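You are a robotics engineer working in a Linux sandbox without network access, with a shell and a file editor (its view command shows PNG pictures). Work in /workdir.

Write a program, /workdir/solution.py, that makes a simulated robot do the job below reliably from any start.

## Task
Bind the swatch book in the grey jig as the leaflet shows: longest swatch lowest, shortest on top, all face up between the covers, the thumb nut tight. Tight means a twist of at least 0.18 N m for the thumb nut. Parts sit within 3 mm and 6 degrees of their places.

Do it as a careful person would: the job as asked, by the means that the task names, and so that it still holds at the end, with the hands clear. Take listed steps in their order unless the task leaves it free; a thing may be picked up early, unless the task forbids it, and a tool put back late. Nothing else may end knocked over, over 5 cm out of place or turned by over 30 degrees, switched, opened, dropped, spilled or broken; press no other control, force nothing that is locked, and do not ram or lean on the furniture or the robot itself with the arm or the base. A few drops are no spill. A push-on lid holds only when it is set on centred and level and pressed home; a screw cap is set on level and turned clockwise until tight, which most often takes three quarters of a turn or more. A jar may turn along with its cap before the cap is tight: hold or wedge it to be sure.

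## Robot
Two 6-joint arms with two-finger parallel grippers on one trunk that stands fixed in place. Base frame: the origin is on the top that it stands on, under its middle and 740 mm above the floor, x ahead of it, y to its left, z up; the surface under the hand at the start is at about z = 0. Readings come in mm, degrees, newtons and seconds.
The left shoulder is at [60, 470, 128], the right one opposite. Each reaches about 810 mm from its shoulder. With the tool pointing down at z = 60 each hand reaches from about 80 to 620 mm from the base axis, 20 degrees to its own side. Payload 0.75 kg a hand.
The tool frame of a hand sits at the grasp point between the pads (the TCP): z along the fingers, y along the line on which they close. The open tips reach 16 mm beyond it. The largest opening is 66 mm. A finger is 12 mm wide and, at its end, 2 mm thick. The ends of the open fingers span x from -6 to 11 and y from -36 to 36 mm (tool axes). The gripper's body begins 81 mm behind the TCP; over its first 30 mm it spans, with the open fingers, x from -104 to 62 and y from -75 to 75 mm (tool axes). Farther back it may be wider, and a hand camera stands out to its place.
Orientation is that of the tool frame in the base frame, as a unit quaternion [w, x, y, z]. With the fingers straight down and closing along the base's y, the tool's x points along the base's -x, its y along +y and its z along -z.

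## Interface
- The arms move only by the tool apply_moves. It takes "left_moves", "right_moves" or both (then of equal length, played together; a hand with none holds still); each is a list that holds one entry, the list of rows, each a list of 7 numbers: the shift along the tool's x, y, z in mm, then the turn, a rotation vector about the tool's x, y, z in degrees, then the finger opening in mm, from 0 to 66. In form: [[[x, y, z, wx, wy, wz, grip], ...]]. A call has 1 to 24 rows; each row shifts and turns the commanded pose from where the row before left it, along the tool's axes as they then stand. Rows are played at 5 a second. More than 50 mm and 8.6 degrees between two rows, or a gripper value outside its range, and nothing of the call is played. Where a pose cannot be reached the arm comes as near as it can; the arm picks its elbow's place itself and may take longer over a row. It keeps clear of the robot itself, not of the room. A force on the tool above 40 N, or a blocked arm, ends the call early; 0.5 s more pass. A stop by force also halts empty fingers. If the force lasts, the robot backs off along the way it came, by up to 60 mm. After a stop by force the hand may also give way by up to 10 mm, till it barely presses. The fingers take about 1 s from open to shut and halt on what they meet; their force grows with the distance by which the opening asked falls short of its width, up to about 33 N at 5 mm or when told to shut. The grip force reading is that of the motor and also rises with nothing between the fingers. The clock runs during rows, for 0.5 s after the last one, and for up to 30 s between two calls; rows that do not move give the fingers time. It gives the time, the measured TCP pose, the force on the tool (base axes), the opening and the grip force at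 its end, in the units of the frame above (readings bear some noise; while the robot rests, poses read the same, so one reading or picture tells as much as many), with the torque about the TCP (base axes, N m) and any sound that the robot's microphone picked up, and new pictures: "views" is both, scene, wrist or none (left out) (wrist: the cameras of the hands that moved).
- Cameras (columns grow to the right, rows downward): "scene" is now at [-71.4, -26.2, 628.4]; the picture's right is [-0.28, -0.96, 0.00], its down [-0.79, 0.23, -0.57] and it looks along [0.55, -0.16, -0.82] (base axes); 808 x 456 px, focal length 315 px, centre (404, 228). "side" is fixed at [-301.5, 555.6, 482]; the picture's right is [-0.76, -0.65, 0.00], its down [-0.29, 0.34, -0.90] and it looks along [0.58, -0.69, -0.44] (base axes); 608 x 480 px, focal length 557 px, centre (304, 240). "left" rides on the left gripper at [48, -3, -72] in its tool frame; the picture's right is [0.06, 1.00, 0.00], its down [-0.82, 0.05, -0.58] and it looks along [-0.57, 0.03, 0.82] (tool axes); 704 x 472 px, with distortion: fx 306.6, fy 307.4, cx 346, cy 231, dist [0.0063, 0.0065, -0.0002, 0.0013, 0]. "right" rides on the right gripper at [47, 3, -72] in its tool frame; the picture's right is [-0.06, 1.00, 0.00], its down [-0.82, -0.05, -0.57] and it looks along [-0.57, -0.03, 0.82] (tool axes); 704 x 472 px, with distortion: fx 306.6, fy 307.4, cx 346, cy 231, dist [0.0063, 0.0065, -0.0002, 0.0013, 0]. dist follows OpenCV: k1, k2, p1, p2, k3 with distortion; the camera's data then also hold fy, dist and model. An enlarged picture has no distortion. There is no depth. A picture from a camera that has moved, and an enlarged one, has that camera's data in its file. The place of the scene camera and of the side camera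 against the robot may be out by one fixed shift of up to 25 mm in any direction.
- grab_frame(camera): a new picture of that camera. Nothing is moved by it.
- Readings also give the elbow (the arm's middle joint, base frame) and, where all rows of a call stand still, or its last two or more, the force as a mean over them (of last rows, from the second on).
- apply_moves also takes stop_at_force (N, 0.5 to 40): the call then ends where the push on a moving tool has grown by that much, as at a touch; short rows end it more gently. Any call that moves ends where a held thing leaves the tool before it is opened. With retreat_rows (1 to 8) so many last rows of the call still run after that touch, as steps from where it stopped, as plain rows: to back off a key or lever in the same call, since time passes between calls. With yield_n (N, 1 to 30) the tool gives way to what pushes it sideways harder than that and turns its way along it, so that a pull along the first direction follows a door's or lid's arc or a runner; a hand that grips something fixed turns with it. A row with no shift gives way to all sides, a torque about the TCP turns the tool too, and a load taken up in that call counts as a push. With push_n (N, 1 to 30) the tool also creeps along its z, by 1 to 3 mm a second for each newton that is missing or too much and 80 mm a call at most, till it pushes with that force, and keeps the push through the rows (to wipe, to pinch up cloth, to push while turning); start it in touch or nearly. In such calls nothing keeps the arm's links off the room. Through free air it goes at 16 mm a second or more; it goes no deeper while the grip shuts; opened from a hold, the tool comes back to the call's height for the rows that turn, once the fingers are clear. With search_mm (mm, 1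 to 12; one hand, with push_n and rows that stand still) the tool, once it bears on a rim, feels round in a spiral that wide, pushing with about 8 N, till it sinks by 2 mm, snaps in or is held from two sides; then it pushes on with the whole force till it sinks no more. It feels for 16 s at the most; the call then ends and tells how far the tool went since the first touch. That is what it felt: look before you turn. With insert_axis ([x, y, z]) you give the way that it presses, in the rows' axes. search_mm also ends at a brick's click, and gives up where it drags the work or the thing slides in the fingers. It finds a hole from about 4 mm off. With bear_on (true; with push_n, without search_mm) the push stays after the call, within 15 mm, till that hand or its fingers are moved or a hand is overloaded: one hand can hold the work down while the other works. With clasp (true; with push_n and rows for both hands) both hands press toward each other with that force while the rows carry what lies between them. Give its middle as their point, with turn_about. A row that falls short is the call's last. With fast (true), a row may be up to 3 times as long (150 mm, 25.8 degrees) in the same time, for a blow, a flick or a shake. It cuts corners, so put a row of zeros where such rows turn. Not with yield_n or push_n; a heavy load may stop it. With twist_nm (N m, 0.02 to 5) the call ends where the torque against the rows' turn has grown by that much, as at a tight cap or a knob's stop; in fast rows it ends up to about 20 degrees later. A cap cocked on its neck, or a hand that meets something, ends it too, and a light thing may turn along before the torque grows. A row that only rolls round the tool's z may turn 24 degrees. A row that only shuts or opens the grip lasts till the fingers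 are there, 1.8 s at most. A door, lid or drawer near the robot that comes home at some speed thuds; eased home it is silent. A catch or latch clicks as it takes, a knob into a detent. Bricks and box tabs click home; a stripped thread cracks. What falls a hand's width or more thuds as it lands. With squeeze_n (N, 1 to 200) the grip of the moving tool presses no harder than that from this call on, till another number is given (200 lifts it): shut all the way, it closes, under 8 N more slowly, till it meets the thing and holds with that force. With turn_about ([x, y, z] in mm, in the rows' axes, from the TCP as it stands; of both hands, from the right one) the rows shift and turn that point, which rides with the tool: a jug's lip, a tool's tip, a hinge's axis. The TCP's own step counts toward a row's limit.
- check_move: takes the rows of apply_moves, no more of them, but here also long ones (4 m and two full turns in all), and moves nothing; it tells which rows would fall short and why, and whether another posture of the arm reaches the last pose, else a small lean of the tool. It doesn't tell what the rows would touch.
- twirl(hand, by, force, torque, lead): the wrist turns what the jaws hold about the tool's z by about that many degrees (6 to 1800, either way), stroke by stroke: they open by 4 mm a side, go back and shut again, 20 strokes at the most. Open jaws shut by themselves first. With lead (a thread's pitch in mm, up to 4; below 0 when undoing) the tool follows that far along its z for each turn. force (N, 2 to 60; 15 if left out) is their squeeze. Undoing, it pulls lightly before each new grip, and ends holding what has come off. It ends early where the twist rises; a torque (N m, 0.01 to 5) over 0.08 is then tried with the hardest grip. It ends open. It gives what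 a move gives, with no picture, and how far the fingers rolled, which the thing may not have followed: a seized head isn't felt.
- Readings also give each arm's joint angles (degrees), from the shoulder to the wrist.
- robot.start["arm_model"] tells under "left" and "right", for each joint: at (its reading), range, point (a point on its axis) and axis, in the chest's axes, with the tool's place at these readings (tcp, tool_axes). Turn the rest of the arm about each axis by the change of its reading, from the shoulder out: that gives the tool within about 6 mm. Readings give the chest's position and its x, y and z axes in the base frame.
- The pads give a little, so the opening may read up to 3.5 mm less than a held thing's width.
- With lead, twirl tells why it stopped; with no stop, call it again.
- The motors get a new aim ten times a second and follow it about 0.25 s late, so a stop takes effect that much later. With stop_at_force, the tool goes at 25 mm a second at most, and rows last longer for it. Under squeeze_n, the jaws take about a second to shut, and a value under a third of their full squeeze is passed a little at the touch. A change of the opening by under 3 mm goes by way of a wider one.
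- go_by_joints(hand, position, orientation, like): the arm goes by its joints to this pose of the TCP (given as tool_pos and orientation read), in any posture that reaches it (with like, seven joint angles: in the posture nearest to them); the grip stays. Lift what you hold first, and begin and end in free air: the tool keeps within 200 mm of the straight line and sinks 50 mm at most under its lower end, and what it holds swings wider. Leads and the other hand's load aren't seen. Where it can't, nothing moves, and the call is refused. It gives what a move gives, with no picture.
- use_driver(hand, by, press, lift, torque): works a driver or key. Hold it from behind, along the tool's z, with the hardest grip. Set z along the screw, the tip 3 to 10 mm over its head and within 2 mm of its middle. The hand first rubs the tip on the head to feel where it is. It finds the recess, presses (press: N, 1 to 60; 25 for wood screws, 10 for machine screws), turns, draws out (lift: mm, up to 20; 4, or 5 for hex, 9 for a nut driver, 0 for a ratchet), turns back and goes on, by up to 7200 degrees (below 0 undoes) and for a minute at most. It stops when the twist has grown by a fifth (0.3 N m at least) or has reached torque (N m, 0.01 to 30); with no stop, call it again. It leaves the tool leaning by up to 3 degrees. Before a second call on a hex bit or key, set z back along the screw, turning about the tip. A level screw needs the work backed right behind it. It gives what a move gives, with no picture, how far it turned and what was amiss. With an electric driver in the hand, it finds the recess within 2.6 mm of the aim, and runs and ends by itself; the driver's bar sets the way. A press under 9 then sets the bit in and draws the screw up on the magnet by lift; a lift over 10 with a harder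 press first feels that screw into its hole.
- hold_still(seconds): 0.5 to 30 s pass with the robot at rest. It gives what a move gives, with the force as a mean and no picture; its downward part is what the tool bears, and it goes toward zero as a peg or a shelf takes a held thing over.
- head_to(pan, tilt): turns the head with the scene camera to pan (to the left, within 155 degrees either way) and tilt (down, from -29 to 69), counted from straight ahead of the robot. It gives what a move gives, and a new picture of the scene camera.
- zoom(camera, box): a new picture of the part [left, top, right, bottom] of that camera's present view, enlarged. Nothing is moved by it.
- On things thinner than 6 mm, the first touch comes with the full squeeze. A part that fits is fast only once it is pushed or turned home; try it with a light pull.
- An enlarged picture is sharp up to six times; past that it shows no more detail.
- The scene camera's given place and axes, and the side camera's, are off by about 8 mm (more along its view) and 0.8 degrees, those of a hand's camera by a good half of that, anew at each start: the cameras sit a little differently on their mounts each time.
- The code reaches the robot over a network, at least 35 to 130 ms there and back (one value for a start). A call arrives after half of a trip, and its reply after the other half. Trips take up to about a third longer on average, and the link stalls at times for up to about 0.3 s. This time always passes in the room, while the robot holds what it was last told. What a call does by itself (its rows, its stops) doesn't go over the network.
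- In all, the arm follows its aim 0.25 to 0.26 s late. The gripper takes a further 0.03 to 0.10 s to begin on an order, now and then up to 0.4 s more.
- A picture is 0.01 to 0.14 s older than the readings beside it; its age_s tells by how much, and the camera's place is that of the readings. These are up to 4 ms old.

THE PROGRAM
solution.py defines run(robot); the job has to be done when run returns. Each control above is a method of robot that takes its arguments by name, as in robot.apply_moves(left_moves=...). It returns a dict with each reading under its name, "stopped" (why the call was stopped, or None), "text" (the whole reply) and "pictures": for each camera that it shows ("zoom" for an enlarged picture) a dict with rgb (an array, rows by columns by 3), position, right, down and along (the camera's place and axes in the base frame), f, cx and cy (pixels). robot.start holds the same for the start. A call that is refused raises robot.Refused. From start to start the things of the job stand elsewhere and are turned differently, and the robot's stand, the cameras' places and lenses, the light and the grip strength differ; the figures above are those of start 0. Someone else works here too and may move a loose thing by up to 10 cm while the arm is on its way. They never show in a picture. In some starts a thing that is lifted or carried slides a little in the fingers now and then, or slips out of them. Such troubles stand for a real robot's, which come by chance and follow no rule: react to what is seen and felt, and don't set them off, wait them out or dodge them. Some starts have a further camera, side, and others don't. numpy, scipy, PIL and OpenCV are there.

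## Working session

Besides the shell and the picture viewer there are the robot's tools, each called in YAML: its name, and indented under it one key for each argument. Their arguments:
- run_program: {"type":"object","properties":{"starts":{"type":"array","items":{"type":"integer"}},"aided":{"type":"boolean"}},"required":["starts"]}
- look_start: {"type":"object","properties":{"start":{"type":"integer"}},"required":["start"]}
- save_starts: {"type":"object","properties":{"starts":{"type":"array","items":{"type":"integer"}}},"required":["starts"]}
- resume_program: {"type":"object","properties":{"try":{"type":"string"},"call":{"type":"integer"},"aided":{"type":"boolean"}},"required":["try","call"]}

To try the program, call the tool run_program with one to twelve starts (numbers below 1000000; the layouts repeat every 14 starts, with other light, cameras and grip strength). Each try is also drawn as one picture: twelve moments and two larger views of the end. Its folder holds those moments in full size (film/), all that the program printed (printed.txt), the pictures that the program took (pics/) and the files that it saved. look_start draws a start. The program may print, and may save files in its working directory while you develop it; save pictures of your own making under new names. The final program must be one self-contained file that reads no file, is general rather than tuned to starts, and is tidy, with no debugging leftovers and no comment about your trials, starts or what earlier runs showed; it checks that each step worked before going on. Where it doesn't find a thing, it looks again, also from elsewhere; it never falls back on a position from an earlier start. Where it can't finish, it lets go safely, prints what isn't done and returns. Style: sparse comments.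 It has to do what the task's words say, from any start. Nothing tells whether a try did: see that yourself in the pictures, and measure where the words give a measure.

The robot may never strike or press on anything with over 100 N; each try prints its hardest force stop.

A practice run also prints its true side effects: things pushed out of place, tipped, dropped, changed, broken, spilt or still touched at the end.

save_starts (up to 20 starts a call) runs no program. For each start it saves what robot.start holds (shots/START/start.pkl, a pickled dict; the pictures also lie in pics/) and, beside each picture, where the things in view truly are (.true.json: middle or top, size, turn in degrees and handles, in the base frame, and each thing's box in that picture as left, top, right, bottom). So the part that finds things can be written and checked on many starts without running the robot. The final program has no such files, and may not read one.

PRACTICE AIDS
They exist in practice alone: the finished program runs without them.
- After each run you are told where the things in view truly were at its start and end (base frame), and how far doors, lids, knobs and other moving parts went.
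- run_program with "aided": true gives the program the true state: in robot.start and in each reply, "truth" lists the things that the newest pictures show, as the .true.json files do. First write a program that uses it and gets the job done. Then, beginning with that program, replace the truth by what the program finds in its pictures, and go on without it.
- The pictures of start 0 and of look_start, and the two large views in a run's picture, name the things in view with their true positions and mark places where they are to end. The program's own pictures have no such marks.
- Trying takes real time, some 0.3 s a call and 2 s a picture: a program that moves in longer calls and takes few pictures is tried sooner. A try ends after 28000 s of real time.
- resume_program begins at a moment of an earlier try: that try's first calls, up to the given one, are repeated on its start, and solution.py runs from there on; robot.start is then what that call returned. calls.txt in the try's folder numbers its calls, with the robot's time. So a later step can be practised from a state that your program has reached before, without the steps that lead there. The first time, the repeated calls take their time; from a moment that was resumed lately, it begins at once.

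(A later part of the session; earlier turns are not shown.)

```bash
cd /workdir/dev; cat src/a_geom.py src/b_vision.py src/c_things.py
```

```text
"""Binds the swatch book: back cover into the jig, swatches from the longest up, front cover, thumb nut."""
import copy
from contextlib import suppress
from itertools import product

import cv2
import numpy as np
from scipy.spatial.transform import Rotation


class Trouble(Exception):
    """A step that did not work out."""


# Poses are 4x4 matrices, lengths are in mm and angles in degrees.

def frame(R=np.eye(3), p=(0, 0, 0)):
    T = np.eye(4)
    T[:3, :3], T[:3, 3] = R, p
    return T


def turn(vector):
    return Rotation.from_rotvec(np.asarray(vector, float), degrees=True).as_matrix()


def twist(step):
    return frame(turn(step[3:]), step[:3])


def untwist(T):
    return np.r_[T[:3, 3], Rotation.from_matrix(T[:3, :3]).as_rotvec(degrees=True)]


def shift(x=0, y=0, z=0, yaw=0):
    return twist([x, y, z, 0, 0, yaw])


def inv(T):
    return frame(T[:3, :3].T, -T[:3, :3].T @ T[:3, 3])


def act(T, points):
    return np.asarray(points, float) @ T[:3, :3].T + T[:3, 3]


def norm(v):
    return np.linalg.norm(v, axis=-1)


def unit(v):
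    return v / np.maximum(norm(v), 1e-9)[..., None]


def square(M):
    u, _, vt = np.linalg.svd(M)
    return u @ vt


def yaw_of(T):
    return np.degrees(np.arctan2(T[1, 0], T[0, 0]))


def tilt_of(T):
    return np.degrees(np.arccos(np.clip(T[2, 2], -1, 1)))


def levelled(T):
    return frame(turn(unit(np.cross(T[:3, 2], [0, 0, 1])) * tilt_of(T)) @ T[:3, :3], T[:3, 3])


DOWN = frame(np.diag([-1.0, 1.0, -1.0]))


class Shot:
    """A picture, its camera, and the pixels that are known to show something in the way."""

    def __init__(self, picture, pose=None):
        axes = np.column_stack([picture['right'], picture['down'], picture['along']])
        self.pose = frame(square(axes), picture['position']) if pose is None else pose
        self.rgb = picture['rgb'].astype(np.float32)
        self.f = np.array([picture['f'], picture.get('fy', picture['f'])])
        self.centre = np.array([picture['cx'], picture['cy']]) - 0.5
        self.dist = picture.get('dist', [0] * 5)
        self.clear = np.zeros(self.rgb.shape[:2], np.uint8)
        self.clear[3:-3, 3:-3] = 1
        self.foreign = None

    def project(self, points):
        """Pixels of points given in the camera's frame."""
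        depth = np.maximum(points[..., 2], 1e-2)
        x, y = np.clip(points[..., 0] / depth, -4, 4), np.clip(points[..., 1] / depth, -4, 4)
        k1, k2, p1, p2, _ = self.dist
        r2 = x * x + y * y
        k = 1 + r2 * (k1 + r2 * k2)
        return np.stack([x * k + 2 * p1 * x * y + p2 * (r2 + 2 * x * x),
                         y * k + 2 * p2 * x * y + p1 * (r2 + 2 * y * y)], -1) * self.f + self.centre

    def pixels(self, T, points):
        return self.project(act(inv(self.pose) @ T, points))

    def hide(self, T, points, margin=3):
        hull = cv2.convexHull(np.round(self.pixels(T, points)).astype(np.int32))
        cv2.fillConvexPoly(self.clear, hull, 0)
        cv2.polylines(self.clear, [hull], True, 0, 2 * margin + 1)

    def shows(self, uv):
        return sample(self.clear, uv, cv2.INTER_NEAREST) > 0

    def colour(self, T, points):
        uv = self.pixels(T, points)
        uv = uv[self.shows(uv)]
        return np.median(sample(self.rgb, uv), axis=0) if len(uv) else np.zeros(3)

    def vivid(self):
        """A copy in which hue counts for much more than brightness, so that shadows fade."""
        shot, grey = copy.copy(self), self.rgb.mean(2, keepdims=True)
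        shot.rgb = 100 + 0.3 * grey + 3 * cv2.GaussianBlur(self.rgb - grey, (0, 0), 0.7)
        return shot

    def keyed(self, T, points, shades=()):
        """A copy that rates each pixel from 0 to 1 by how foreign it is to the colours common at these points."""
        shot, uv = copy.copy(self), self.pixels(T, points)
        uv = uv[self.shows(uv)]
        if len(uv) > 50:
            smooth = cv2.GaussianBlur(self.rgb, (0, 0), 0.8)
            cv2.setRNGSeed(0)
            _, labels, centres = cv2.kmeans(sample(smooth, uv), 10, None, (cv2.TERM_CRITERIA_MAX_ITER, 12, 0), 1,
                                            cv2.KMEANS_PP_CENTERS)
            common = centres[np.bincount(labels[:, 0], minlength=10) > 0.025 * len(uv)]
            common = [*common, *(shade * min(common, key=norm) for shade in shades)]
            apart = np.min([((smooth - c) ** 2).sum(2) - 0.75 * ((smooth - c) @ unit(c)) ** 2 for c in common], axis=0)
            shot.foreign = (apart / (apart + 15 ** 2)).astype(np.float32)
        return shot


def sample(image, uv, method=cv2.INTER_LINEAR):
    grid = uv.reshape(len(uv), -1, 2).astype(np.float32)
    return cv2.remap(image, grid, None, method).reshape(uv.shape[:-1] + image.shape[2:])


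# A shape maps the eye's place to points on its outline, their tangents and the part each belongs to.
# Outlines run anticlockwise round the material.

def trace(corners, spacing):
    """Evenly spaced points and tangents along a polyline."""
    corners = np.asarray(corners, float)
    legs = np.diff(corners, axis=0)
    marks = np.r_[0, np.cumsum(norm(legs))]
    count = max(int(marks[-1] / spacing), 1)
    run = (np.arange(count) + 0.5) * marks[-1] / count
    leg = np.searchsorted(marks, run) - 1
    return corners[leg] + unit(legs[leg]) * (run - marks[leg])[:, None], unit(legs[leg])


def block(xs, ys, zs):
    return np.array([[x, y, z] for x in xs for y in ys for z in zs], float)


def circle(radius, z, count=32):
    angle = np.arange(count) * 2 * np.pi / count
    return np.c_[radius * np.cos(angle), radius * np.sin(angle), np.full(count, z)]


def silhouette(solids, eye, spacing):
    """The outline of a union of convex solids seen from above."""
    def flat(points):
        return ((points[:, :2] - eye[:2]) / np.maximum(eye[2] - points[:, 2:], 1)).astype(np.float32)

    hulls = [s[cv2.convexHull(flat(s), returnPoints=False)[:, 0]] for s in solids]
    pieces = []
    for index, hull in enumerate(hulls):
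        points, tangents = trace(np.vstack([hull, hull[:1]]), spacing)
        free = np.ones(len(points), bool)
        for other in hulls[:index] + hulls[index + 1:]:
            free &= [cv2.pointPolygonTest(flat(other), tuple(map(float, p)), True) < -0.005 for p in flat(points)]
        pieces.append((points[free], tangents[free], np.full(free.sum(), index)))
    return tuple(np.concatenate(column) for column in zip(*pieces))


class Outline:
    """A shape at a pose as one shot sees it, with how its edges move when the pose changes."""

    def __init__(self, shot, T, shape):
        self.to_camera = inv(shot.pose) @ T
        self.points, tangents, self.parts = shape(inv(self.to_camera)[:3, 3])
        self.uv = shot.pixels(T, self.points)
        self.along = unit(shot.pixels(T, self.points + 0.1 * tangents) - self.uv)
        self.out = np.c_[-self.along[:, 1], self.along[:, 0]]
        self.scale = shot.f[0] / np.maximum(act(self.to_camera, self.points)[:, 2], 20)
        self.slopes = np.stack([((shot.pixels(T @ twist(0.05 * e), self.points) - self.uv) * self.out).sum(1) / 0.05
                                for e in np.eye(6)], 1)
        self.seen = shot.shows(self.uv)


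def contrast(inside, outside, seen):
    """How well an outline parts one even colour from its surroundings."""
    if inside.ndim == 2:
        return outside - inside
    own = ((inside * seen[..., None]).sum(1, keepdims=True) / (seen.sum(1)[:, None, None] + 1e-3)).astype(np.float32)
    near, far = norm(inside - own), norm(outside - own)
    return far / (far + 20) - near / (near + 20)


def crispness(inside, outside, seen):
    """How sharply the colour changes across an outline. Brightness counts little, so shadows do not."""
    change = norm((inside - outside) @ np.float32([[0.35, 1, 0], [0.35, -1, 1], [0.35, 0, -1]]))
    return change / (change + 25)


def search(shot, T, shape, spread, gaps=(5, 4, 3, 2, 1.4, 1), count=2500, rate=contrast, pinned=False):
    """Evolves poses round T toward the best rated one, comparing the picture at ever smaller gaps from the outline.
    If pinned, the height varies along the line of sight, so that the origin keeps its place in the picture."""
    rng, spread = np.random.default_rng(0), np.array(spread, float) + 1e-3
    outline, eye, basis = Outline(shot, T, shape), act(inv(T), shot.pose[:3, 3]), np.eye(6)
    basis[2, :2] = pinned * eye[:2] / eye[2]
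    rows = outline.slopes[outline.seen] @ basis.T / outline.scale[outline.seen, None]
    if len(rows) < 10:
        return T
    steps = rng.normal(size=(2 * count, 6)) * spread
    for gap in gaps:
        image = cv2.GaussianBlur(shot.rgb if shot.foreign is None else shot.foreign, (0, 0),
                                 0.35 * gap * np.median(outline.scale[outline.seen]))
        turned = np.einsum('hij,pj->hpi', turn(steps[:, 3:]), outline.points, optimize=True) + (steps @ basis)[:, None, :3]
        uv, reach = shot.project(act(outline.to_camera, turned)), outline.out * (gap * outline.scale)[:, None]
        seen = shot.shows(uv - reach) & shot.shows(uv + reach)
        rating = rate(sample(image, uv - reach), sample(image, uv + reach), seen)
        merit = (rating * seen).sum(1) / (seen.sum(1) + 0.15 * seen.shape[1])
        best = steps[np.argsort(0.004 * ((steps / spread) ** 2).sum(1) - merit)[:50]]
        scatter = np.linalg.inv(rows.T @ rows / len(rows) / (0.25 * gap) ** 2 + np.diag(4 / spread ** 2))
        steps = np.vstack([best, best[rng.integers(50, size=count)] + rng.multivariate_normal([0] * 6, scatter, count)])
    return T @ twist(best[0] @ basis)


def edge_offsets(shot, outline, reach):
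    """How far outward the picture's edge lies from each outline point, in pixels, and whether there is one."""
    across = np.arange(-reach - 3, reach + 3.1, 0.5)
    line = outline.uv[:, None] + across[:, None] * outline.out[:, None]
    colours = np.mean([sample(shot.rgb, line + k * outline.along[:, None]) for k in (-1.5, -0.5, 0.5, 1.5)], axis=0)
    strength = np.zeros(colours.shape[:2])
    strength[:, 2:-2] = norm(colours[:, 4:] + colours[:, 3:-1] - colours[:, 1:-3] - colours[:, :-4]) / 2
    peak = (strength >= np.roll(strength, 1, 1)) & (strength > np.roll(strength, -1, 1)) & (np.abs(across) <= reach)
    rank = peak * np.sqrt(strength) * np.exp(-0.5 * (across / reach) ** 2)
    if shot.foreign is not None:
        foreign = sample(shot.foreign, line)
        rank[:, 5:-5] *= 0.1 + np.maximum(foreign[:, 10:] - foreign[:, :-10], 0)
    rows, at = np.arange(len(line)), np.clip(rank.argmax(1), 1, len(across) - 2)
    before, top, after = (strength[rows, at + k] for k in (-1, 0, 1))
    offsets = across[at] + 0.25 * (before - after) / np.minimum(before - 2 * top + after, -1e-6)
    return offsets, peak[rows, at] & (top > 7) & shot.shows(line[rows, at])


class Fit:
    """The pose that lays a shape's outline on the picture's edges, staying within about spread of a guess."""

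    def __init__(self, shot, guess, shape, spread, start=None):
        stiffness = np.diag(1 / (np.array(spread, float) + 1e-3) ** 2)
        self.shot, self.pose = shot, guess if start is None else start
        for reach in (5, 3, 2) if shot.foreign is None else (9, 5, 3, 2):
            self.outline = outline = Outline(shot, self.pose, shape)
            offsets, found = edge_offsets(shot, outline, reach)
            J, drift, step = outline.slopes, untwist(inv(guess) @ self.pose), np.zeros(6)
            for cut in np.geomspace(reach + 1, 1.2, 6):
                weight = found * np.clip(1 - ((offsets - J @ step) / cut) ** 2, 0, 1) ** 2
                step = np.linalg.solve(J.T @ (weight[:, None] * J) + stiffness,
                                       J.T @ (weight * offsets) - stiffness @ drift)
            self.pose = self.pose @ twist(step)
        self.offsets, self.hits = offsets - J @ step, weight > 0.1

    def support(self, *parts):
        """The share of the outline in view that has an edge under it."""
        chosen = self.outline.seen & (np.isin(self.outline.parts, parts) if parts else True)
        return (self.hits & chosen).sum() / max(chosen.sum(), 5)


def locate(shot, guess, shape, spread, **options):
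    return Fit(shot, guess, shape, spread, search(shot, guess, shape, spread, **options))


# Cards have their origin on the top face at the hole or post, with x toward that end.
# The jig has its origin on the table under the post's place, the nut at the middle of its top.
HALF_WIDTH, HEAD, EYELET = 27.0, 15.5, 6.45
RAIL_TOP, WALL_TOP, POST_FOOT, POST_TOP, FINGER_TIP = 20.0, 62.9, 25.0, 75.0, 15.7
SIDES, HEAD_END, TAIL_END, RING = range(4)

JIG = [block((-189.3, 39.4), (-54.6, 54.6), (1.3, 10)), block((-10.5, 23.9), (-35.6, 35.6), (10, WALL_TOP))]
TIPS = np.array([[7.9, 0, FINGER_TIP], [-1.6, 0, FINGER_TIP]])
POST = np.vstack([circle(3, POST_FOOT - POST_TOP), circle(3, -1.3), circle(1.8, 0)])


class Card:
    width, close_up, eyelet, heel, shades = 2 * HALF_WIDTH, False, True, -47, ()

    def __init__(self, name, length, thickness):
        self.name, self.length, self.thickness = name, length, thickness
        self.slides = [slide for slide in (0, 25, 45, -30) if self.heel + slide > HEAD - length + 10]
        self.solid = block((HEAD - length, HEAD), (-HALF_WIDTH, HALF_WIDTH), (-thickness, 0))
        self.middle = shift(HEAD - length / 2)
        self.lookout = shift(HEAD - length + 22, 0, 110) @ DOWN
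        face = block(np.arange(HEAD - length + 14, HEAD - 6, 1.3), np.arange(-21, 21.1, 1.1), [0])
        self.face = face[(np.abs(face[:, 1]) > 11) | (face[:, 0] < -12)]

    def shape(self, eye):
        points, tangents, _ = silhouette([self.solid], eye, 3)
        if eye[2] < 165:  # from close by, a visible cut face makes a double edge
            points, tangents = points[points[:, 2] > -0.1], tangents[points[:, 2] > -0.1]
        off_label = (points[:, 0] > HEAD - self.length + 12) | (points[:, 1] > 7) | (self.thickness > 4)
        points, tangents = points[off_label], tangents[off_label]
        parts = np.where(np.abs(tangents[:, 0]) > 0.5, SIDES, np.where(points[:, 0] > 0, HEAD_END, TAIL_END))
        if not self.eyelet:
            return points, tangents, parts
        ring = circle(EYELET, 0, 28)
        return (np.vstack([points, ring]), np.vstack([tangents, np.cross(unit(ring), [0, 0, 1])]),
                np.r_[parts, [RING] * len(ring)])

    def onto_eyelet(self, shot, guess, reach):
        """Slides a guess over its plane to where an even ring stands out from even surroundings."""
        spots = block(*[np.arange(-reach, reach + 1)] * 2, [0])
        ring, rim = (shot.pixels(guess, spots[:, None] + circle(radius, 0, 16)) for radius in (5, 9))
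        seen, ring, rim = shot.shows(rim).all(1), sample(shot.rgb, ring), sample(shot.rgb, rim)
        merit = seen * norm(ring.mean(1) - rim.mean(1)) / (norm(ring.std(1)) + norm(rim.std(1)) + 20)
        return guess @ shift(*spots[merit.argmax()])

    def match(self, shot, guess, spread):
        """The card's own colours tell its edges from its stripes and from edges behind it."""
        start, near, pinned = guess, np.minimum(spread, [6, 4, 8, 4, 5, 3]), self.eyelet and spread[0] > 3
        if pinned:
            start, near[:2] = self.onto_eyelet(shot, guess, 12 + 1.5 * spread[0]), 0.7
        if max(spread) > 6:
            start = search(shot, start, self.shape, [*near[:2], *spread[2:]] if pinned else spread, (5, 4, 3, 2), pinned=pinned)
        shot = shot.keyed(start, self.face, self.shades)
        start = search(shot, start, self.shape, near, (3, 2, 1.4, 1), 1200, pinned=pinned)
        return Fit(shot, guess, self.shape, spread, start)

    def find(self, shot, guess, spread):
        fits = [self.match(shot, guess, spread)]
        if self.marked(fits[0]) < 0.8:  # a shadow can pass for the card's edge
            fit = self.match(shot.vivid(), guess, spread)
            fits.append(Fit(shot, guess, self.shape, spread, fit.pose) if self.eyelet else fit)
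        return max(fits, key=lambda fit: fit.support(SIDES) + 2 * self.marked(fit))

    def marked(self, fit):
        return fit.support(RING)

    def shown_by(self, fit):
        return fit.support(SIDES) > 0.45 and self.marked(fit) > 0.62

    def is_whole_in(self, fit):
        """Whether the card's colour runs right to the tail, on one side of the label at least."""
        shot = fit.shot.keyed(fit.pose, self.face)
        corners = [block(HEAD - self.length + np.arange(2, 9), side * np.arange(6, 23), [0]) for side in (1, -1)]
        return min(np.median(sample(shot.foreign, shot.pixels(fit.pose, c))) for c in corners) < 0.55

    def grasp(self, pitch=0, slide=0, below=1.5):
        """The tool's pose on the card: by its long edges and, unless slid along, just behind the jig's walls."""
        heel = shift(self.heel + slide, 0, -self.thickness - below)
        return heel @ twist([0, 0, 0, 0, -pitch, 0]) @ DOWN @ shift(*-TIPS[int(pitch < 0)])


class BackCover(Card):
    """It has the post in place of an eyelet, so it is known by its ends and its colour."""

    eyelet, heel, shades = False, -65, (0.75, 0.55)

    def marked(self, fit):
        sides = (fit.shot.colour(fit.pose, block(range(-150, -14, 2), side * np.arange(20, 25), [0])) for side in (1, -1))
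        return all(red < 0.75 * min(green, blue) for red, green, blue in sides) * max(map(fit.support, (HEAD_END, TAIL_END)))


class Nut:
    name, length, width, thickness, close_up = 'thumb nut', 26.0, 26.0, 15.0, True
    slides = [0, 45, -45, 90]
    solid = np.vstack([circle(13.5, -thickness), circle(13.5, 0)])
    middle, lookout = shift(), shift(-25, 0, 90) @ DOWN

    def rim(self, eye, radius=13, z=-1.5):
        return circle(radius, z, 80), np.cross([0, 0, 1], circle(1, 0, 80)), np.zeros(80, int)

    def shape(self, eye):
        """The flat top, and round it the foot of the chamfer with its 18 flutes."""
        corners = circle(1, 0, 36) * np.tile([13.5, 12.55], 18)[:, None] - [0, 0, 1.5]
        points, tangents = trace(np.vstack([corners, corners[:1]]), 0.8)
        return tuple(map(np.concatenate, zip(self.rim(eye, 11.5, 0), (points, tangents, [1] * len(points)))))

    def find(self, shot, guess, spread):
        start = search(shot, guess, self.rim, [*spread[:3], 0, 0, 0], gaps=(4, 3, 2, 1.4)) if spread[1] > 3 else guess
        spread = [*np.clip(spread[:3], [1, 0.7, 2], [3, 2, 6]), 0, 0, 7]
        start = search(shot, start, self.shape, spread, gaps=(0.8, 0.5, 0.3, 0.2), rate=crispness)
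        fit = Fit(shot, start, self.shape, [0.3, 0.3, 1, 0, 0, 2])
        fit.pose = frame(guess[:3, :3], fit.pose[:3, 3])
        return fit

    def shown_by(self, fit):
        return fit.support(1) > 0.45

    def grasp(self, pitch=0, slide=0, below=0):
        """The tool's pose on the nut's axis, slid round it, with the tips high enough to pass over the jig's walls."""
        return shift(yaw=slide) @ shift(0.8, 0, 5.5 - below - self.thickness + FINGER_TIP) @ DOWN


BACK, FRONT, NUT = BackCover('back cover', 186, 5), Card('front cover', 78, 5), Nut()
CARDS = [BACK, *(Card('%d mm swatch' % length, length, 4) for length in range(176, 91, -12)), FRONT]
TOPS = RAIL_TOP + np.cumsum([card.thickness + 0.17 for card in CARDS])


def over(jig, pose):
    x, y, _ = (inv(jig) @ pose)[:3, 3]
    return -190 < x < 50 and abs(y) < 45


def stair_shape(layer):
    """The sides of a card in the jig as far as it juts out from under the next, and the lowest card's tail."""
    tail, covered = HEAD - CARDS[layer].length, HEAD - CARDS[layer + 1].length - 1
    corners = [(covered, HALF_WIDTH), (tail, HALF_WIDTH), (tail, -HALF_WIDTH), (covered, -HALF_WIDTH)]
    points, tangents = trace([[*corner, TOPS[layer]] for corner in corners], 0.7)
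    side = np.abs(tangents[:, 0]) > 0.5
    keep = side | ((layer == 0) & (points[:, 1] > 7))
    return lambda eye: (points[keep], tangents[keep], np.where(side, SIDES, TAIL_END)[keep])


def jig_shape(eye):
    return silhouette(JIG, eye, 3.5)


def tip_shape(eye):
    points, tangents, parts = silhouette([POST], eye, 0.5)
    return tuple(column[points[:, 2] > -10] for column in (points, tangents, parts))


def finger_corners(opening, side):
    """From the back edge of a finger round its tip to its front edge, in the tool's frame."""
    corners = np.array([[14.1, 15.7, -14], [7.9, 3.5, 15.7], [7.9, 0.1, 15.7], [-1.6, 0.1, 15.7], [-18.1, 4.7, -30]])
    return (corners + [0, opening / 2, 0]) * [1, side, 1]


def fouls(jig, tool):
    """Whether the open hand at this pose would touch the jig's walls."""
    edge = [[7.9, 36.5, FINGER_TIP], [14.1, 48.7, -14], [22, 67, -48], [62, 75, -81], [62, 0, -81], [68, 0, -55]]
    points = trace(edge, 4)[0]
    points = act(inv(jig) @ tool, np.vstack([points, points * [1, -1, 1]]))
    return np.all((points > JIG[1].min(0) - 4) & (points < JIG[1].max(0) + 4), axis=1).any()


def finger_shape(opening):
    traced = [trace(finger_corners(opening, side)[::-side], 1.2) for side in (1, -1)]
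    points, tangents = (np.vstack(column) for column in zip(*traced))
    return lambda eye: (points, tangents, (points[:, 1] > 0).astype(int))


def hide_fingers(shot, tool, opening):
    for side in (1, -1):
        corners = finger_corners(opening, side)
        beyond = [[22, side * (opening / 2 + 34), -48], [-31, side * (opening / 2 + 7), -66], [0, side * 110, -66]]
        shot.hide(tool, np.vstack([corners, beyond]), int(shot.f[0] / 90))
```

```bash
cd /workdir/dev; cat src/d_arm.py src/e_survey.py src/f_hand.py
```

```text
class Arm:
    """Brings the read tool pose onto a target by feeding each joint's lag forward."""

    JOINTS = [0, 1, 3, 4, 5, 6]

    def __init__(self, robot, name):
        self.robot, self.name = robot, name
        self.side = 1 if name == 'left' else -1
        model, chest = robot.start['arm_model'][name], np.array(robot.start['chest position'])
        self.zero, self.limits, points, axes = (np.array(model[k], float)[self.JOINTS]
                                                for k in ('at', 'range', 'point', 'axis'))
        self.points, self.axes = points + chest, unit(axes)
        self.home = frame(square(np.array(model['tool_axes']).T), model['tcp'] + chest)
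        self.lean = np.eye(3)
        self.take(robot.start)
        self.grip = 66
        self.aim = self.q.copy()
        self.sag, self.drag = np.zeros(6), np.zeros(6)

    def take(self, reply):
        w, x, y, z = reply[self.name + '_orientation']
        self.read = frame(Rotation.from_quat([x, y, z, w]).as_matrix(), reply[self.name + '_tool_pos'])
        self.q = self.solve(self.read, np.array(reply[self.name + '_joint angles'])[self.JOINTS])
        self.width = reply[self.name + '_width']
        self.reply = reply

    @property
    def pose(self):
        """The read pose, with the tilt of the hand as its camera last showed it."""
        return frame(self.lean @ self.read[:3, :3], self.read[:3, 3])

    def chain(self, q):
        T, axes, points = np.eye(4), [], []
        for axis, point, R in zip(self.axes, self.points, turn(self.axes * (q - self.zero)[:, None])):
            axes.append(T[:3, :3] @ axis)
            points.append(act(T, point))
            T = T @ frame(R, point - R @ point)
        T = T @ self.home
        return T, np.c_[np.radians(np.cross(axes, T[:3, 3] - np.array(points))), axes].T

    def solve(self, target, q):
        for _ in range(40):
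            T, J = self.chain(q)
            error = np.r_[target[:3, 3] - T[:3, 3], untwist(target @ inv(T))[3:]]
            if np.abs(error).max() < 1e-3:
                break
            step = np.linalg.solve(J.T @ J + 1e-3 * np.eye(6), J.T @ error)
            q = q + step * min(1, 15 / np.abs(step).max())
            q[2] = max(q[2], self.limits[2, 0])
        return q

    def joints_for(self, target, q=None, margin=2):
        """Joint angles for a target, or None if it is out of reach."""
        target = frame(self.lean.T @ target[:3, :3], target[:3, 3])
        q = self.solve(target, self.q if q is None else q)
        near = np.abs(untwist(inv(target) @ self.chain(q)[0])).max() < 0.1
        return q if near and np.all(q > self.limits[:, 0] + margin) and np.all(q < self.limits[:, 1] - margin) else None

    def posture(self, target):
        """Joint angles for a target from any side, with the elbow up."""
        away = target[:2, 3] - self.points[0, :2]
        bearing = -self.side * np.degrees(np.arctan2(away[1], away[0]))
        roll = (bearing + self.side * yaw_of(target @ DOWN) + 180) % 360 - 180
        return self.joints_for(target, np.array([bearing, 20, 60, 0, 100, roll]), margin=5)

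    def ease(self, *targets):
        """How far the elbow stays bent at the worst of the targets; 0 if one is out of reach."""
        return min(0 if q is None else q[2] for q in map(self.posture, targets))

    def within_reach(self, target):
        """The target, drawn toward the shoulder and turned toward the arm's own way as far as need be."""
        for _ in range(15):
            if self.ease(target) > 20:
                break
            target = shift(*15 * unit(self.points[0, :2] - target[:2, 3])) @ target
            target = target @ shift(yaw=2 * np.sign(yaw_of(target @ DOWN)))
        return target

    def meets_itself(self, target):
        """Whether the robot's own body keeps the hand from a target, or would from one a little nearer."""
        target = shift(*10 * unit(self.points[0, :2] - target[:2, 3])) @ frame(self.lean.T @ target[:3, :3], target[:3, 3])
        marks = self.chain(self.aim)[0], shift(z=120) @ target, target
        rows = [[*map(float, untwist(inv(a) @ b)), 66] for a, b in zip(marks, marks[1:])]
        return "robot's body" in self.robot.check_move(**{self.name + '_moves': [rows]})['text']

    def play(self, rows, **options):
        for first in range(0, len(rows), 24):
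            part = [[float(v) for v in row] for row in rows[first:first + 24]]
            self.take(self.robot.apply_moves(**{self.name + '_moves': [part]}, **options))
            if self.reply['stopped']:
                self.resume()
                return False
        return True

    def resume(self):
        """Takes the aim up again after the robot has set it itself."""
        self.aim, self.drag = self.q + self.sag, np.zeros(6)

    def rows_to(self, aim):
        aim = np.clip(aim, self.limits[:, 0] + 0.5, self.limits[:, 1] - 0.5)
        row = untwist(inv(self.chain(self.aim)[0]) @ self.chain(aim)[0])
        pieces = int(max(norm(row[:3]) / 49, norm(row[3:]) / 8.4)) + 1
        marks = [twist(row * i / pieces) for i in range(pieces + 1)]
        self.aim = aim
        return [[*untwist(inv(a) @ b), self.grip] for a, b in zip(marks, marks[1:])]

    def friction(self, target):
        """How far each joint trails its aim while it moves; the shoulder's share grows with the reach."""
        reach = norm(target[:2, 3] - self.points[0, :2])
        return np.array([0.24, np.interp(reach, [270, 540], [0.38, 0.78]), 0.38, 0.16, 0.09, 0.18])

    def move(self, *targets, step=35, learn=True):
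        """One pass along straight lines through the targets. False if it was stopped."""
        q, here, way = self.q, self.pose, []
        for target in targets:
            delta = untwist(inv(here) @ target)
            count = int(1.5 * max(norm(delta[:3]) / step, norm(delta[3:]) / 7)) + 1 + (norm(delta[:3]) > 4)
            drag = np.zeros(6)
            for share in np.sin(np.linspace(0, np.pi / 2, count + 1)[1:]):
                wanted = self.joints_for(here @ twist(delta * share), q, margin=-1)
                if wanted is None:
                    raise Trouble('the %s hand cannot reach there' % self.name)
                moving = np.abs(wanted - q) > 0.035
                drag = np.where(moving, np.sign(wanted - q) * self.friction(target), drag)
                q = np.where(moving, wanted, q)
                way.append(q + self.sag + drag)
            here = target
        self.drag = drag
        if not self.play([row for aim in way for row in self.rows_to(aim)] + self.pause()):
            return False
        if learn and np.abs(q - self.q).max() < 3:
            self.sag += (0.8 if norm(delta[:3]) > 30 else 0.5) * np.where(drag != 0, q - self.q, 0)
        return True

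    def miss(self, target):
        """How far the tool is off a target. Its height counts half, being the hardest to hold."""
        return max(norm((self.pose - target)[:3, 3] * [1, 1, 0.5]), 2 * norm(untwist(inv(target) @ self.pose)[3:]))

    def goto(self, *targets, within=2.5, step=35):
        """Moves through free air and settles on the last target."""
        for _ in range(5):
            if not self.move(*targets, step=step):
                raise Trouble('the %s hand met something: %s' % (self.name, self.reply['stopped']))
            targets = targets[-1:]
            if self.miss(targets[0]) < within:
                break

    def sink(self, target, point=(0, 0, 0), within=0.8, press=10):
        """Comes down on a target in short steps. The heavy joints never turn back, as their friction would throw the
        hand off; the wrist keeps a point of the tool over its mark. False if something holds the hand up."""
        mark, owed, spare = act(target, point), 0, 3
        for _ in range(25):
            here = act(self.pose, point)
            (*aside, rise), yaw = mark - here, yaw_of(target @ inv(self.pose))
            spare -= rise > -1
            if rise > -1 and (max(norm(aside), 1.5 * abs(yaw)) < within or spare < 0):
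                return True
            down = np.clip(-0.5 * rise, np.clip(-rise - 0.5, 0, 3), 9)
            J = self.chain(self.q)[1]
            swing = np.cross(np.radians(J[3:, 3:].T), here - self.read[:3, 3]).T + J[:3, 3:]
            change = np.linalg.solve(J, [0, 0, -down, 0, 0, 0])
            change[3:] += 0.7 * np.linalg.solve(np.vstack([swing[:2], J[5, 3:]]), [*aside, yaw])
            least = np.repeat([0.03 * down + 0.02, 0.03], 3)
            turning = (np.abs(change) > least) & (change * self.drag <= 0)
            lag = self.aim - self.q - self.sag - self.drag
            lag[3:] = np.clip(lag[3:], -0.5, 0.5)
            self.drag = np.where(turning, 0.6 * np.sign(change) * self.friction(target), self.drag)
            if not self.play(self.rows_to(self.q + self.sag + self.drag + lag + change) + self.pause()):
                return False
            owed = max(owed + down - here[2] + act(self.pose, point)[2], 0)
            if owed > press:
                break
        self.play(self.rows_to(self.q + self.sag + self.drag) + self.pause())
        return False

    def pause(self, rows=1):
        return [[0] * 6 + [self.grip]] * rows

    def roll(self, angle, step=24, **options):
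        """Turns the last joint alone, clockwise as seen from above. False if it was stopped."""
        count = int(abs(angle) / step) + 1
        self.aim[5] -= self.side * angle
        return self.play([[0, 0, 0, 0, 0, angle / count, self.grip]] * count, **options)

    def roll_left(self, way):
        """How far the last joint can still turn clockwise (1) or anticlockwise (-1)."""
        return 155 + way * self.side * self.q[5]

    def travel(self, target, within=6):
        """Rises, crosses the table and comes down on the target, rolling the wrist the way it has room for."""
        goal = self.posture(target)
        if goal is None:
            raise Trouble('the %s hand cannot reach there' % self.name)
        height = max(self.read[2, 3], target[2, 3])
        count = int(np.abs(goal - self.q)[[0, 5]].max() / 60) + 2
        way = []
        for q in np.linspace(self.q, goal, count):
            T = self.chain(q)[0]
            way.append(frame(self.lean @ T[:3, :3], [*T[:2, 3], height]))
        way = [T for T in way if min(norm(untwist(inv(end) @ T)) for end in (self.pose, target)) > 15 and self.ease(T)]
        self.goto(*way, target, within=within)

    def set_grip(self, opening, **options):
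        self.grip = opening
        self.play(self.pause(2), **options)


class Plan(Shot):
    """Scene pictures joined into one view straight down, a pixel to the millimetre at the given height."""

    NEAR, FAR, WIDE = 40, 660, 660

    def __init__(self, shots, level=RAIL_TOP):
        self.level, eye = level, shots[0].pose[:3, 3]
        x, y = np.mgrid[self.FAR:self.NEAR:-1, self.WIDE:-self.WIDE:-1]
        ground = np.stack([x, y, np.full(x.shape, level)], -1)
        total, weights = np.zeros(ground.shape), np.full(x.shape + (1,), 1e-6)
        for shot in shots:
            uv = shot.pixels(np.eye(4), ground)
            weight = sample(cv2.distanceTransform(shot.clear, cv2.DIST_L2, 3), uv)[..., None] ** 2
            total, weights = total + weight * sample(shot.rgb, uv), weights + weight
        super().__init__({'rgb': total / weights, 'position': eye, 'f': eye[2] - level,
                          'right': [0, -1, 0], 'down': [-1, 0, 0], 'along': [0, 0, -1],
                          'cx': self.WIDE - eye[1] + 0.5, 'cy': self.FAR - eye[0] + 0.5})
        self.clear &= weights[..., 0] > 1
        self.table = np.median(self.rgb[self.clear > 0], axis=0)
        self.tint = cv2.GaussianBlur(self.rgb / self.table, (0, 0), 1)

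    def place(self, uv, z, yaw=0):
        eye = self.pose[:3, 3]
        ray = np.array([self.FAR - uv[1], self.WIDE - uv[0], self.level]) - eye
        return shift(*(eye + ray * (eye[2] - z) / self.f[0]), yaw)

    def peaks(self, response, least, count):
        response = (response * self.clear).astype(np.float32)
        v, u = np.nonzero((response == cv2.dilate(response, np.ones((21, 21)))) & (response > least))
        return [(u[i], v[i]) for i in np.argsort(-response[v, u])[:count]]

    def strips(self, mask, least_width, least_area, z):
        """The middle of each large patch of a mask, once for each way along it."""
        disc = cv2.getStructuringElement(cv2.MORPH_ELLIPSE, (least_width, least_width))
        mask = cv2.morphologyEx((mask * self.clear).astype(np.uint8), cv2.MORPH_CLOSE, np.ones((7, 7)))
        mask = cv2.morphologyEx(mask, cv2.MORPH_OPEN, disc)
        for contour in cv2.findContours(mask, cv2.RETR_EXTERNAL, cv2.CHAIN_APPROX_NONE)[0]:
            if least_area < cv2.contourArea(contour) < 4 * least_area:
                middle, (a, b), angle = cv2.minAreaRect(contour)
                yield [self.place(middle, z, flip - angle - 90 * (a > b)) for flip in (0, 180)]

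    def find_jig(self):
        dark = (self.tint.max(2) < 0.68) & (self.tint.min(2) > 0.65 * self.tint.max(2))
        fits = [locate(self, middle @ shift(70, 0, -10), jig_shape, [12, 8, 12, 0.7, 0.7, 4])
                for ways in self.strips(dark, 61, 16000, 10) for middle in ways]
        return max((fit for fit in fits if fit.support() > 0.7), key=Fit.support, default=None)

    def find_back_cover(self):
        """Poses of long teal cards, each with its head at the end that shows the brass post best."""
        def post(fit):
            line = np.outer(range(15, 46, 3), [0, 0, 1])
            return max(brassiness(self.colour(fit.pose @ twist([0, 0, 0, roll, 0, 0]), line) / self.table)
                       for roll in range(-45, 46, 3))

        red, green, blue = np.moveaxis(self.tint, 2, 0)
        teal = (red < 0.62 * np.minimum(green, blue)) & (np.abs(green - blue) < 0.25 * green)
        fits = [max((locate(self, middle @ inv(BACK.middle), BACK.shape, [6, 6, 3, 12, 2, 3]) for middle in ways), key=post)
                for ways in self.strips(teal, 19, 4300, self.level)]
        return [fit.pose for fit in sorted(fits, key=post, reverse=True) if fit.support() > 0.55]

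    def card_at(self, spot):
        """Reads the way and length of the card round an eyelet. Returns how sure that is, its pose and its length."""
        xs, yaws, ends = np.arange(HEAD + 3, -190, -1.5), np.arange(0, 360, 2), np.arange(-21, 22, 7)
        ys = np.r_[HALF_WIDTH - 3.5, 3.5 - HALF_WIDTH, HALF_WIDTH + 3.5, -3.5 - HALF_WIDTH, ends]
        origin, grid = self.place(spot, self.level), block(xs, ys, [0])
        own = self.colour(origin, np.vstack([circle(10, 0), circle(12, 0)]))
        uv = self.pixels(origin, grid @ turn(np.outer(yaws, [0, 0, -1])))
        apart = norm(sample(self.rgb, uv) - own).reshape(len(yaws), len(xs), len(ys))
        other = apart / (apart + 25)
        sides = (other[..., 2:4] - other[..., :2]).sum(2)
        across = other[..., 4:].mean(2)
        step = across[:, 4:] - across[:, :-4]
        merit = (np.cumsum(sides[:, 2:-2] - 0.25, axis=1) + 36 * (step - step[:, :1]))[:, 45:]
        way, end = np.unravel_index(merit.argmax(), merit.shape)
        length = HEAD - xs[end + 47]
        return merit.max() / length ** 0.5, origin @ shift(yaw=yaws[way]), length

    def find_cards(self):
        """Every card with an eyelet, as (length, pose)."""
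        def around(image, inner, outer):
            radius = np.hypot(*np.mgrid[-13:14, -13:14])
            kernel = ((radius >= inner) & (radius <= outer)).astype(np.float32)
            return cv2.filter2D(image, -1, kernel / kernel.sum())

        rim = around(self.tint, 9, 12)
        unevenness = np.sqrt(np.abs(around(self.tint ** 2, 9, 12) - rim ** 2).sum(2))
        response = norm(around(self.tint, 0, 6.5) - rim) / (unevenness + 0.15)
        return [(length, pose) for merit, pose, length in map(self.card_at, self.peaks(response, 1.8, 24)) if merit > 4]

    def find_nuts(self):
        """Places of round brass things, the likeliest first."""
        brass = np.clip(brassiness(self.tint), 0, 0.75).astype(np.float32)
        radius = np.hypot(*np.mgrid[-26:27, -26:27])
        core, rim = radius < 12, (radius > 21) & (radius < 26)
        response = cv2.filter2D(brass, -1, core / core.sum() - rim / rim.sum())
        return [self.place(uv, NUT.thickness / 2) @ shift(z=NUT.thickness / 2) for uv in self.peaks(response, 0.35, 3)]

    def bare_spots(self, part):
        """Places on the table between the arms for a part and the fingers beside it, the barest first."""
        marks = norm(self.tint - cv2.GaussianBlur(self.tint, (0, 0), 6)) + 0.2 * norm(self.tint - 1)
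        marks = np.where(self.clear, marks, 1).astype(np.float32)
        area = block(np.arange(-part.length / 2 - 15, part.length / 2 + 16, 4), np.arange(-44, 45, 4), [0])
        spots = [shift(x, y, 0, yaw) for x in range(100, 361, 15) for y in range(-150, 151, 15)
                 for yaw in range(-80, 81, 20)]
        spots.sort(key=lambda spot: (sample(marks, self.pixels(spot, area)) ** 4).mean())
        return [spot @ inv(part.middle) @ shift(z=part.thickness) for spot in spots]


def brassiness(tint):
    red, green, blue = np.moveaxis(tint, -1, 0)
    return (np.minimum(red, 1.3 * green) - blue) / (np.maximum(red, green) + 0.05)


class Hand(Arm):
    """An arm with its camera. Places are kept as this hand sees them, since each arm reads a little off."""

    def __init__(self, robot, name):
        super().__init__(robot, name)
        self.lens = Shot(robot.start['pictures'][name])
        self.nominal = self.mount = inv(self.read) @ self.lens.pose
        self.offset = np.eye(4)
        self.jig = self.jig_lean = self.pitch = None
        self.part = self.held = None

    def shot(self, fingers=True, box=None):
        if box is None:
            shot = Shot(self.robot.grab_frame(camera=self.name)['pictures'][self.name])
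        else:
            shot = Shot(self.robot.zoom(camera=self.name, box=[int(v) for v in box])['pictures']['zoom'])
        self.read = shot.pose @ inv(self.nominal)
        shot.pose = self.pose @ self.mount
        if fingers:
            hide_fingers(shot, self.pose, self.width + 1)
        return shot

    def close_up(self, place, reach):
        """An enlarged picture of all that lies within reach of a place."""
        centre = act(inv(self.pose @ self.mount), place)
        half = np.clip(reach * self.lens.f[0] / centre[2], 40, 150) * np.array([1.5, 1])
        middle = np.clip(self.lens.project(centre), half, self.lens.rgb.shape[1::-1] - half)
        return self.shot(box=np.r_[middle - half, middle + half])

    def park(self, forward=0):
        spot = shift(300 + forward, 330 * self.side, 260) @ DOWN
        if norm(spot[:3, 3] - self.read[:3, 3]) > 25:
            self.travel(spot, within=20)

    def rise(self, height):
        if self.read[2, 3] < height - 8:
            self.goto(self.within_reach(shift(z=height - self.read[2, 3]) @ self.pose), within=10)

    def calibrate(self):
        """Finds how the camera really sits from the outline of the fingers."""
        for forward in (0, -70, 50, -35):
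            self.park(forward)
            shot = self.shot(fingers=False)
            fit = locate(shot, self.pose, finger_shape(self.width), [6, 4, 6, 0.45, 0.45, 0.45],
                         gaps=(3, 2.5, 2, 1.5, 1, 0.7, 0.5))
            if min(fit.support(0), fit.support(1)) > 0.8:
                self.mount = inv(fit.pose) @ shot.pose
                return
        raise Trouble('the %s camera does not show its fingers' % self.name)

    def align(self, seen, known):
        """Takes a thing whose turn is known as the measure of the hand's own, and returns its place anew."""
        before = self.pose
        self.lean = square(known[:3, :3] @ seen[:3, :3].T @ self.lean)
        return frame(square(known[:3, :3]), (self.pose @ inv(before) @ seen)[:3, 3])

    def see_jig(self, spread):
        """Measures the jig from where the hand is, and returns the picture."""
        shot = self.shot()
        fit = Fit(shot, self.jig, jig_shape, np.minimum(spread, [1.5, 1.5, 1.5, 0.5, 0.5, 0.5]))
        if max(spread) > 4 or min(fit.support(), fit.support(1)) < 0.9:
            fit = max(fit, locate(shot, self.jig, jig_shape, spread), key=lambda fit: fit.support() + fit.support(1))
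        if fit.support() < 0.6:
            raise Trouble('the %s camera does not show the jig' % self.name)
        self.jig, self.jig_lean = self.align(fit.pose, self.jig), self.lean
        shot.pose = self.pose @ self.mount
        return shot

    def see(self, part, guess, spread, shot=None, wider=None):
        shot = self.close_up(guess[:3, 3], 25 + 2 * spread[0]) if part.close_up else shot or self.shot()
        fit = part.find(shot, guess, spread)
        if part.shown_by(fit):
            return fit
        if wider is None:
            raise Trouble('the %s is not where it was' % part.name)
        return self.see(part, guess, wider, shot)

    def holds(self, part):
        return part.width - 5 < self.width < part.width + 3 and self.grip < self.width

    def check_hold(self):
        if not self.holds(self.part):
            raise Trouble('the %s has slipped out' % self.part.name)

    def see_held(self, spread):
        """Measures how the held part sits in the fingers, and returns how far it has shifted in them."""
        self.check_hold()
        before, fit = self.held, self.see(self.part, self.pose @ self.held, spread, wider=[8, 2, 7, 3, 8, 2])
        self.held = inv(self.pose) @ fit.pose
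        return norm((self.held - before)[:3, 3])

    def seize(self, part, pose, pitch, slide=0):
        """Comes down on a part by sight and shuts the fingers on it."""
        below = -0.5 if over(self.jig, pose) else np.clip(pose[2, 3] - part.thickness - 5, 0, 1.5)
        grasp = part.grasp(pitch, slide, below)
        self.travel(shift(z=30) @ pose @ grasp, within=3)
        pose = self.see(part, pose, [4, 4, 4, 1.5, 1.5, 1.5], wider=[8, 8, 10, 4, 4, 3]).pose
        if part is not NUT and tilt_of(pose) < 3:
            pose = self.align(pose, levelled(pose))
        self.grip = min(part.width + 18, 66)
        self.move(shift(z=7) @ pose @ shift(z=10) @ grasp)
        self.sink(pose @ shift(z=10) @ grasp, within=2)
        pose = self.see(part, pose, [1.5, 1.5, 1.5, 0.7, 0.7, 0.7]).pose
        self.sink(pose @ grasp, (0, 0, FINGER_TIP), press=7)
        self.part, self.held = part, inv(self.pose) @ pose
        self.set_grip(0)
        if not self.holds(part):
            raise Trouble('the fingers missed the %s' % part.name)

    def feel(self):
        """Feels the held part onto what lies under it, then touches down anew to leave the hand without a load."""
        if self.play(self.pause(6), push_n=5, search_mm=4) and self.play([[0, 0, 3, 0, 0, 0, 0]] * 2, stop_at_force=1):
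            self.resume()

    def let_go(self):
        if self.grip < 66:
            self.set_grip(66)
        self.part = self.held = None
```

```bash
cd /workdir/dev; cat h.py; ls; ls /workdir /workdir/runs | tail -40
```

```text
import re, pickle, sys, time, traceback
np.set_printoptions(precision=1, suppress=True, linewidth=200)
LOG, SHOTS, FITS, JOINTS, STATES = [], [], [], [], {}
def log(*a): LOG.append(' '.join(str(x) for x in a))
_print = print
PRINTS = [0]
def print(*a):
    _print(*a); log('PRINT', *a); PRINTS[0] += 1
    if PRINTS[0] == 7: raise RuntimeError('too many')
def caller():
    f, names = sys._getframe(2), []
    while f and len(names) < 2:
        if f.f_code.co_name not in ('locate', 'find', 'sink', 'bring_down', 'see', '<listcomp>', 'wrapped', '<genexpr>'): names.append(f.f_code.co_name)
        f = f.f_back
    return '/'.join(names[::-1])
_fit = Fit.__init__
BINDER = []
def fit_init(self, shot, guess, shape, spread, start=None):
    _fit(self, shot, guess, shape, spread, start)
    if not hasattr(shot, 'index'):
        shot.index = len(SHOTS)
        SHOTS.append(cv2.imencode('.png', shot.rgb.clip(0, 255).astype(np.uint8), [cv2.IMWRITE_PNG_COMPRESSION, 1])[1])
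    what = getattr(getattr(shape, '__self__', None), 'name', shape.__name__)
    meta = dict(pose=shot.pose.copy(), f=shot.f, centre=shot.centre, dist=shot.dist, clear=np.packbits(shot.clear), size=shot.clear.shape)
    FITS.append((caller(), what, shot.index, meta, guess, spread, self.pose))
    if 'find_' not in caller() and what != '<lambda>': log('  #%d' % (len(FITS) - 1), caller(), what, untwist(self.pose), 'd', untwist(inv(guess) @ self.pose), 'sup', [round(float(self.support(p)), 2) for p in np.unique(self.outline.parts)])
Fit.__init__ = fit_init
CALLS = [0]
class Counting:
    def __init__(self, robot): self._r = robot
    def __getattr__(self, name):
        v = getattr(self._r, name)
        if not callable(v) or name == 'Refused': return v
        def wrapped(**k):
            CALLS[0] += 1
            if CALLS[0] > 1500: raise RuntimeError('too long')
            r = v(**k)
            if 'push_n' in k or 'stop_at_force' in k: log('  FEEL', [l for l in r['text'].split('\n') if not re.match(r'(left|right|chest|head|t:)', l)])
            if k.get('twist_nm'): log('  TWIST', k['twist_nm'], [r[n + '_moment'] for n in ('left', 'right') if n + '_moves' in k])
            if r.get('stopped'): log('  STOPPED', name, r['stopped'])
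            if name == 'check_move':
                if 'every row' not in r['text']: log('  CHECK', r['text'][:150])
            elif name not in ('apply_moves', 'grab_frame', 'zoom', 'head_to'): log('  ', name, k, r['text'][-300:].replace('\n', ' | '))
            elif 'sound' in r['text'] or 'heard' in r['text']: log('  SOUND', [l for l in r['text'].split('\n') if 'sound' in l or 'heard' in l])
            return r
        return wrapped
_move = Arm.move
def move(self, *targets, **k):
    q0, aim0, sag0 = self.q.copy(), self.aim.copy(), self.sag.copy()
    ok = _move(self, *targets, **k)
    JOINTS.append((self.name, caller(), self.part is not None, q0, aim0, sag0, self.joints_for(targets[-1], margin=-9), self.aim.copy(), self.q.copy(), self.reply['t'], self.reply[self.name + '_wrist_force']))
    if k.get('step', 35) < 20 or not ok:
        extra = ''
        if self.part is not None: extra = 'part %s' % untwist(inv(self.jig) @ self.pose @ self.held)
        log('    mv', caller(), 'miss', (self.pose[:3, 3] - targets[-1][:3, 3]), 'F', self.reply[self.name + '_wrist_force'], 'w', self.width, extra)
    return ok
Arm.move = move
_sink = Arm.sink
def sink(self, target, point=(0, 0, 0), **k):
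    steps, play = [], self.play
    def rec(rows, **o):
        r = play(rows, **o); steps.append(act(self.pose, point) - act(target, point)); return r
    self.play = rec
    steps.append(act(self.pose, point) - act(target, point))
    try: ok = _sink(self, target, point, **k)
    finally: del self.play
    log('    sink', caller(), ok, ' '.join('%.1f,%.1f,%.1f' % tuple(e) for e in steps), 'rot', untwist(self.pose @ inv(target))[3:], 'F', self.reply[self.name + '_wrist_force'], 'elbow %.0f' % self.q[2])
    return ok
Arm.sink = sink
def traced(cls, name):
    inner = getattr(cls, name)
    def wrapped(self, *a, **k):
        log('%s %s call %d t %.0f' % (name, [getattr(x, 'name', '') for x in (self, *a) if hasattr(x, 'name')], CALLS[0], max(h.reply['t'] for h in BINDER[0].hands)))
        if name in ('add', 'screw', 'finish', 'square_up'):
            STATES[CALLS[0]] = pickle.dumps(({n: v for n, v in vars(self).items() if n not in ('robot', 'hands', 'plan', 'fitter')},
                                             [{n: getattr(v, 'name', v) if n == 'part' else v for n, v in vars(h).items() if n not in ('robot', 'reply', 'lens')} for h in self.hands]))
        try: r = inner(self, *a, **k)
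        except Trouble as t:
            log('TROUBLE in', name, t); raise
        if name == 'inspect' and r is not None: log('   IN JIG', untwist(r), 'want z', self.height + a[1].thickness, 'post', self.post)
        if name == 'see_book': log('   BOOK x %.1f post' % r[0][0, 3], r[-1][:2, 3], 'yaws', np.array([yaw_of(p) for p in r]), 'mid', np.array([(p @ c.middle)[1, 3] for p, c in zip(r, CARDS)]))
        if name == 'take_hold': log('   NUT', untwist(inv(a[0].jig) @ r)[:3], 'in tool', (inv(a[0].pose) @ r)[:3, 3], 'w', a[0].width, 'ff', a[0].reply[a[0].name + '_finger_force'])
        if name == 'sight': log('   POST', self.post, 'jig', untwist(a[0].jig))
        if name == 'put_in': log('   PUT', untwist(inv(a[0].jig) @ a[0].pose @ a[0].held), 'post', self.post)
        if name == 'set_aside': log('   SPOT', untwist(r))
        if name == 'way_for': log('   way', r[0][0].name, r[0][1:], r[1])
        return r
    setattr(cls, name, wrapped)
for n in ('survey', 'add', 'way_for', 'set_aside', 'sight', 'put_in', 'hover', 'lower', 'inspect', 'screw', 'recover', 'finish', 'square_up', 'pinch', 'see_book', 'take_hold'):
    if hasattr(Binder, n): traced(Binder, n)
traced(Hand, 'seize')
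_init = Binder.__init__
def init(self, robot): _init(self, robot); BINDER[:] = [self]
Binder.__init__ = init
_run = run
def run(robot):
    t0 = time.time()
    try: (globals().get('experiment') or _run)(Counting(robot))
    except Exception:
        log(traceback.format_exc()); print(traceback.format_exc()[-200:])
    finally:
        log('END real %.0f calls %d' % (time.time() - t0, CALLS[0]))
        open('log.txt', 'w').write('\n'.join(LOG)); pickle.dump((SHOTS, FITS), open('rec.pkl', 'wb')); pickle.dump((JOINTS, STATES), open('more.pkl', 'wb'))

def restore(robot, blob):
    mine, hands = pickle.loads(blob)
    for v in hands:
        v['lean'], v['jig_lean'] = square(v['lean']), square(v['jig_lean']); v['jig'] = frame(square(v['jig'][:3, :3]), v['jig'][:3, 3])
    b = Binder.__new__(Binder); vars(b).update(mine); b.robot, b.plan, b.hands, b.fitter = robot, None, [], None
    for v in hands:
        h = Hand.__new__(Hand); vars(h).update(v); h.robot = robot; h.reply = {'t': 0}; h.lens = Shot(dict(rgb=np.zeros((472, 704, 3)), f=306.6, cx=346, cy=231, right=[1, 0, 0], down=[0, 1, 0], along=[0, 0, 1], position=[0, 0, 0]))
        h.part = {p.name: p for p in CARDS + [NUT]}.get(h.part); b.hands.append(h)
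    BINDER[:] = [b]
    return b
S.py
ba0.py
base0.py
build.py
dbg.py
e1.py
e10.py
e11.py
e12.py
e13.py
e14.py
e15.py
e16.py
e2.py
e3.py
e4.py
e5.py
e6.py
e7.py
e8.py
e9.py
ed.py
fing.py
h.py
kin0.py
mk.py
mont.py
src
src_028
src_029
src_032
src_037
t1.py
t10.py
t11.py
t12.py
t13.py
t14.py
t15.py
t16.py
t17.py
t18.py
t19.py
t2.py
t20.py
t21.py
t22.py
t23.py
t24.py
t25.py
t26.py
t27.py
t28.py
t29.py
t3.py
t30.py
t31.py
t32.py
t33.py
t34.py
t35.py
t36.py
t37.py
t38.py
t39.py
t4.py
t40.py
t41.py
t5.py
t6.py
t7.py
t8.py
t9.py
v.py
vis0.py
z.py
029_start4
029_start5
029_start6
029_start7
029_start8
029_start9
030_start10
030_start12
030_start2
030_start4
031_start11
032_start1
032_start10
032_start11
032_start12
032_start2
032_start3
032_start4
032_start6
032_start8
032_start9
033_start4
034_start4
035_start4
036_start4
037_start14
037_start15
037_start16
037_start19
037_start20
037_start21
037_start22
037_start23
037_start24
037_start25
037_start26
037_start27
jigfits.pkl
jigs.pkl
jigviews.pkl
```

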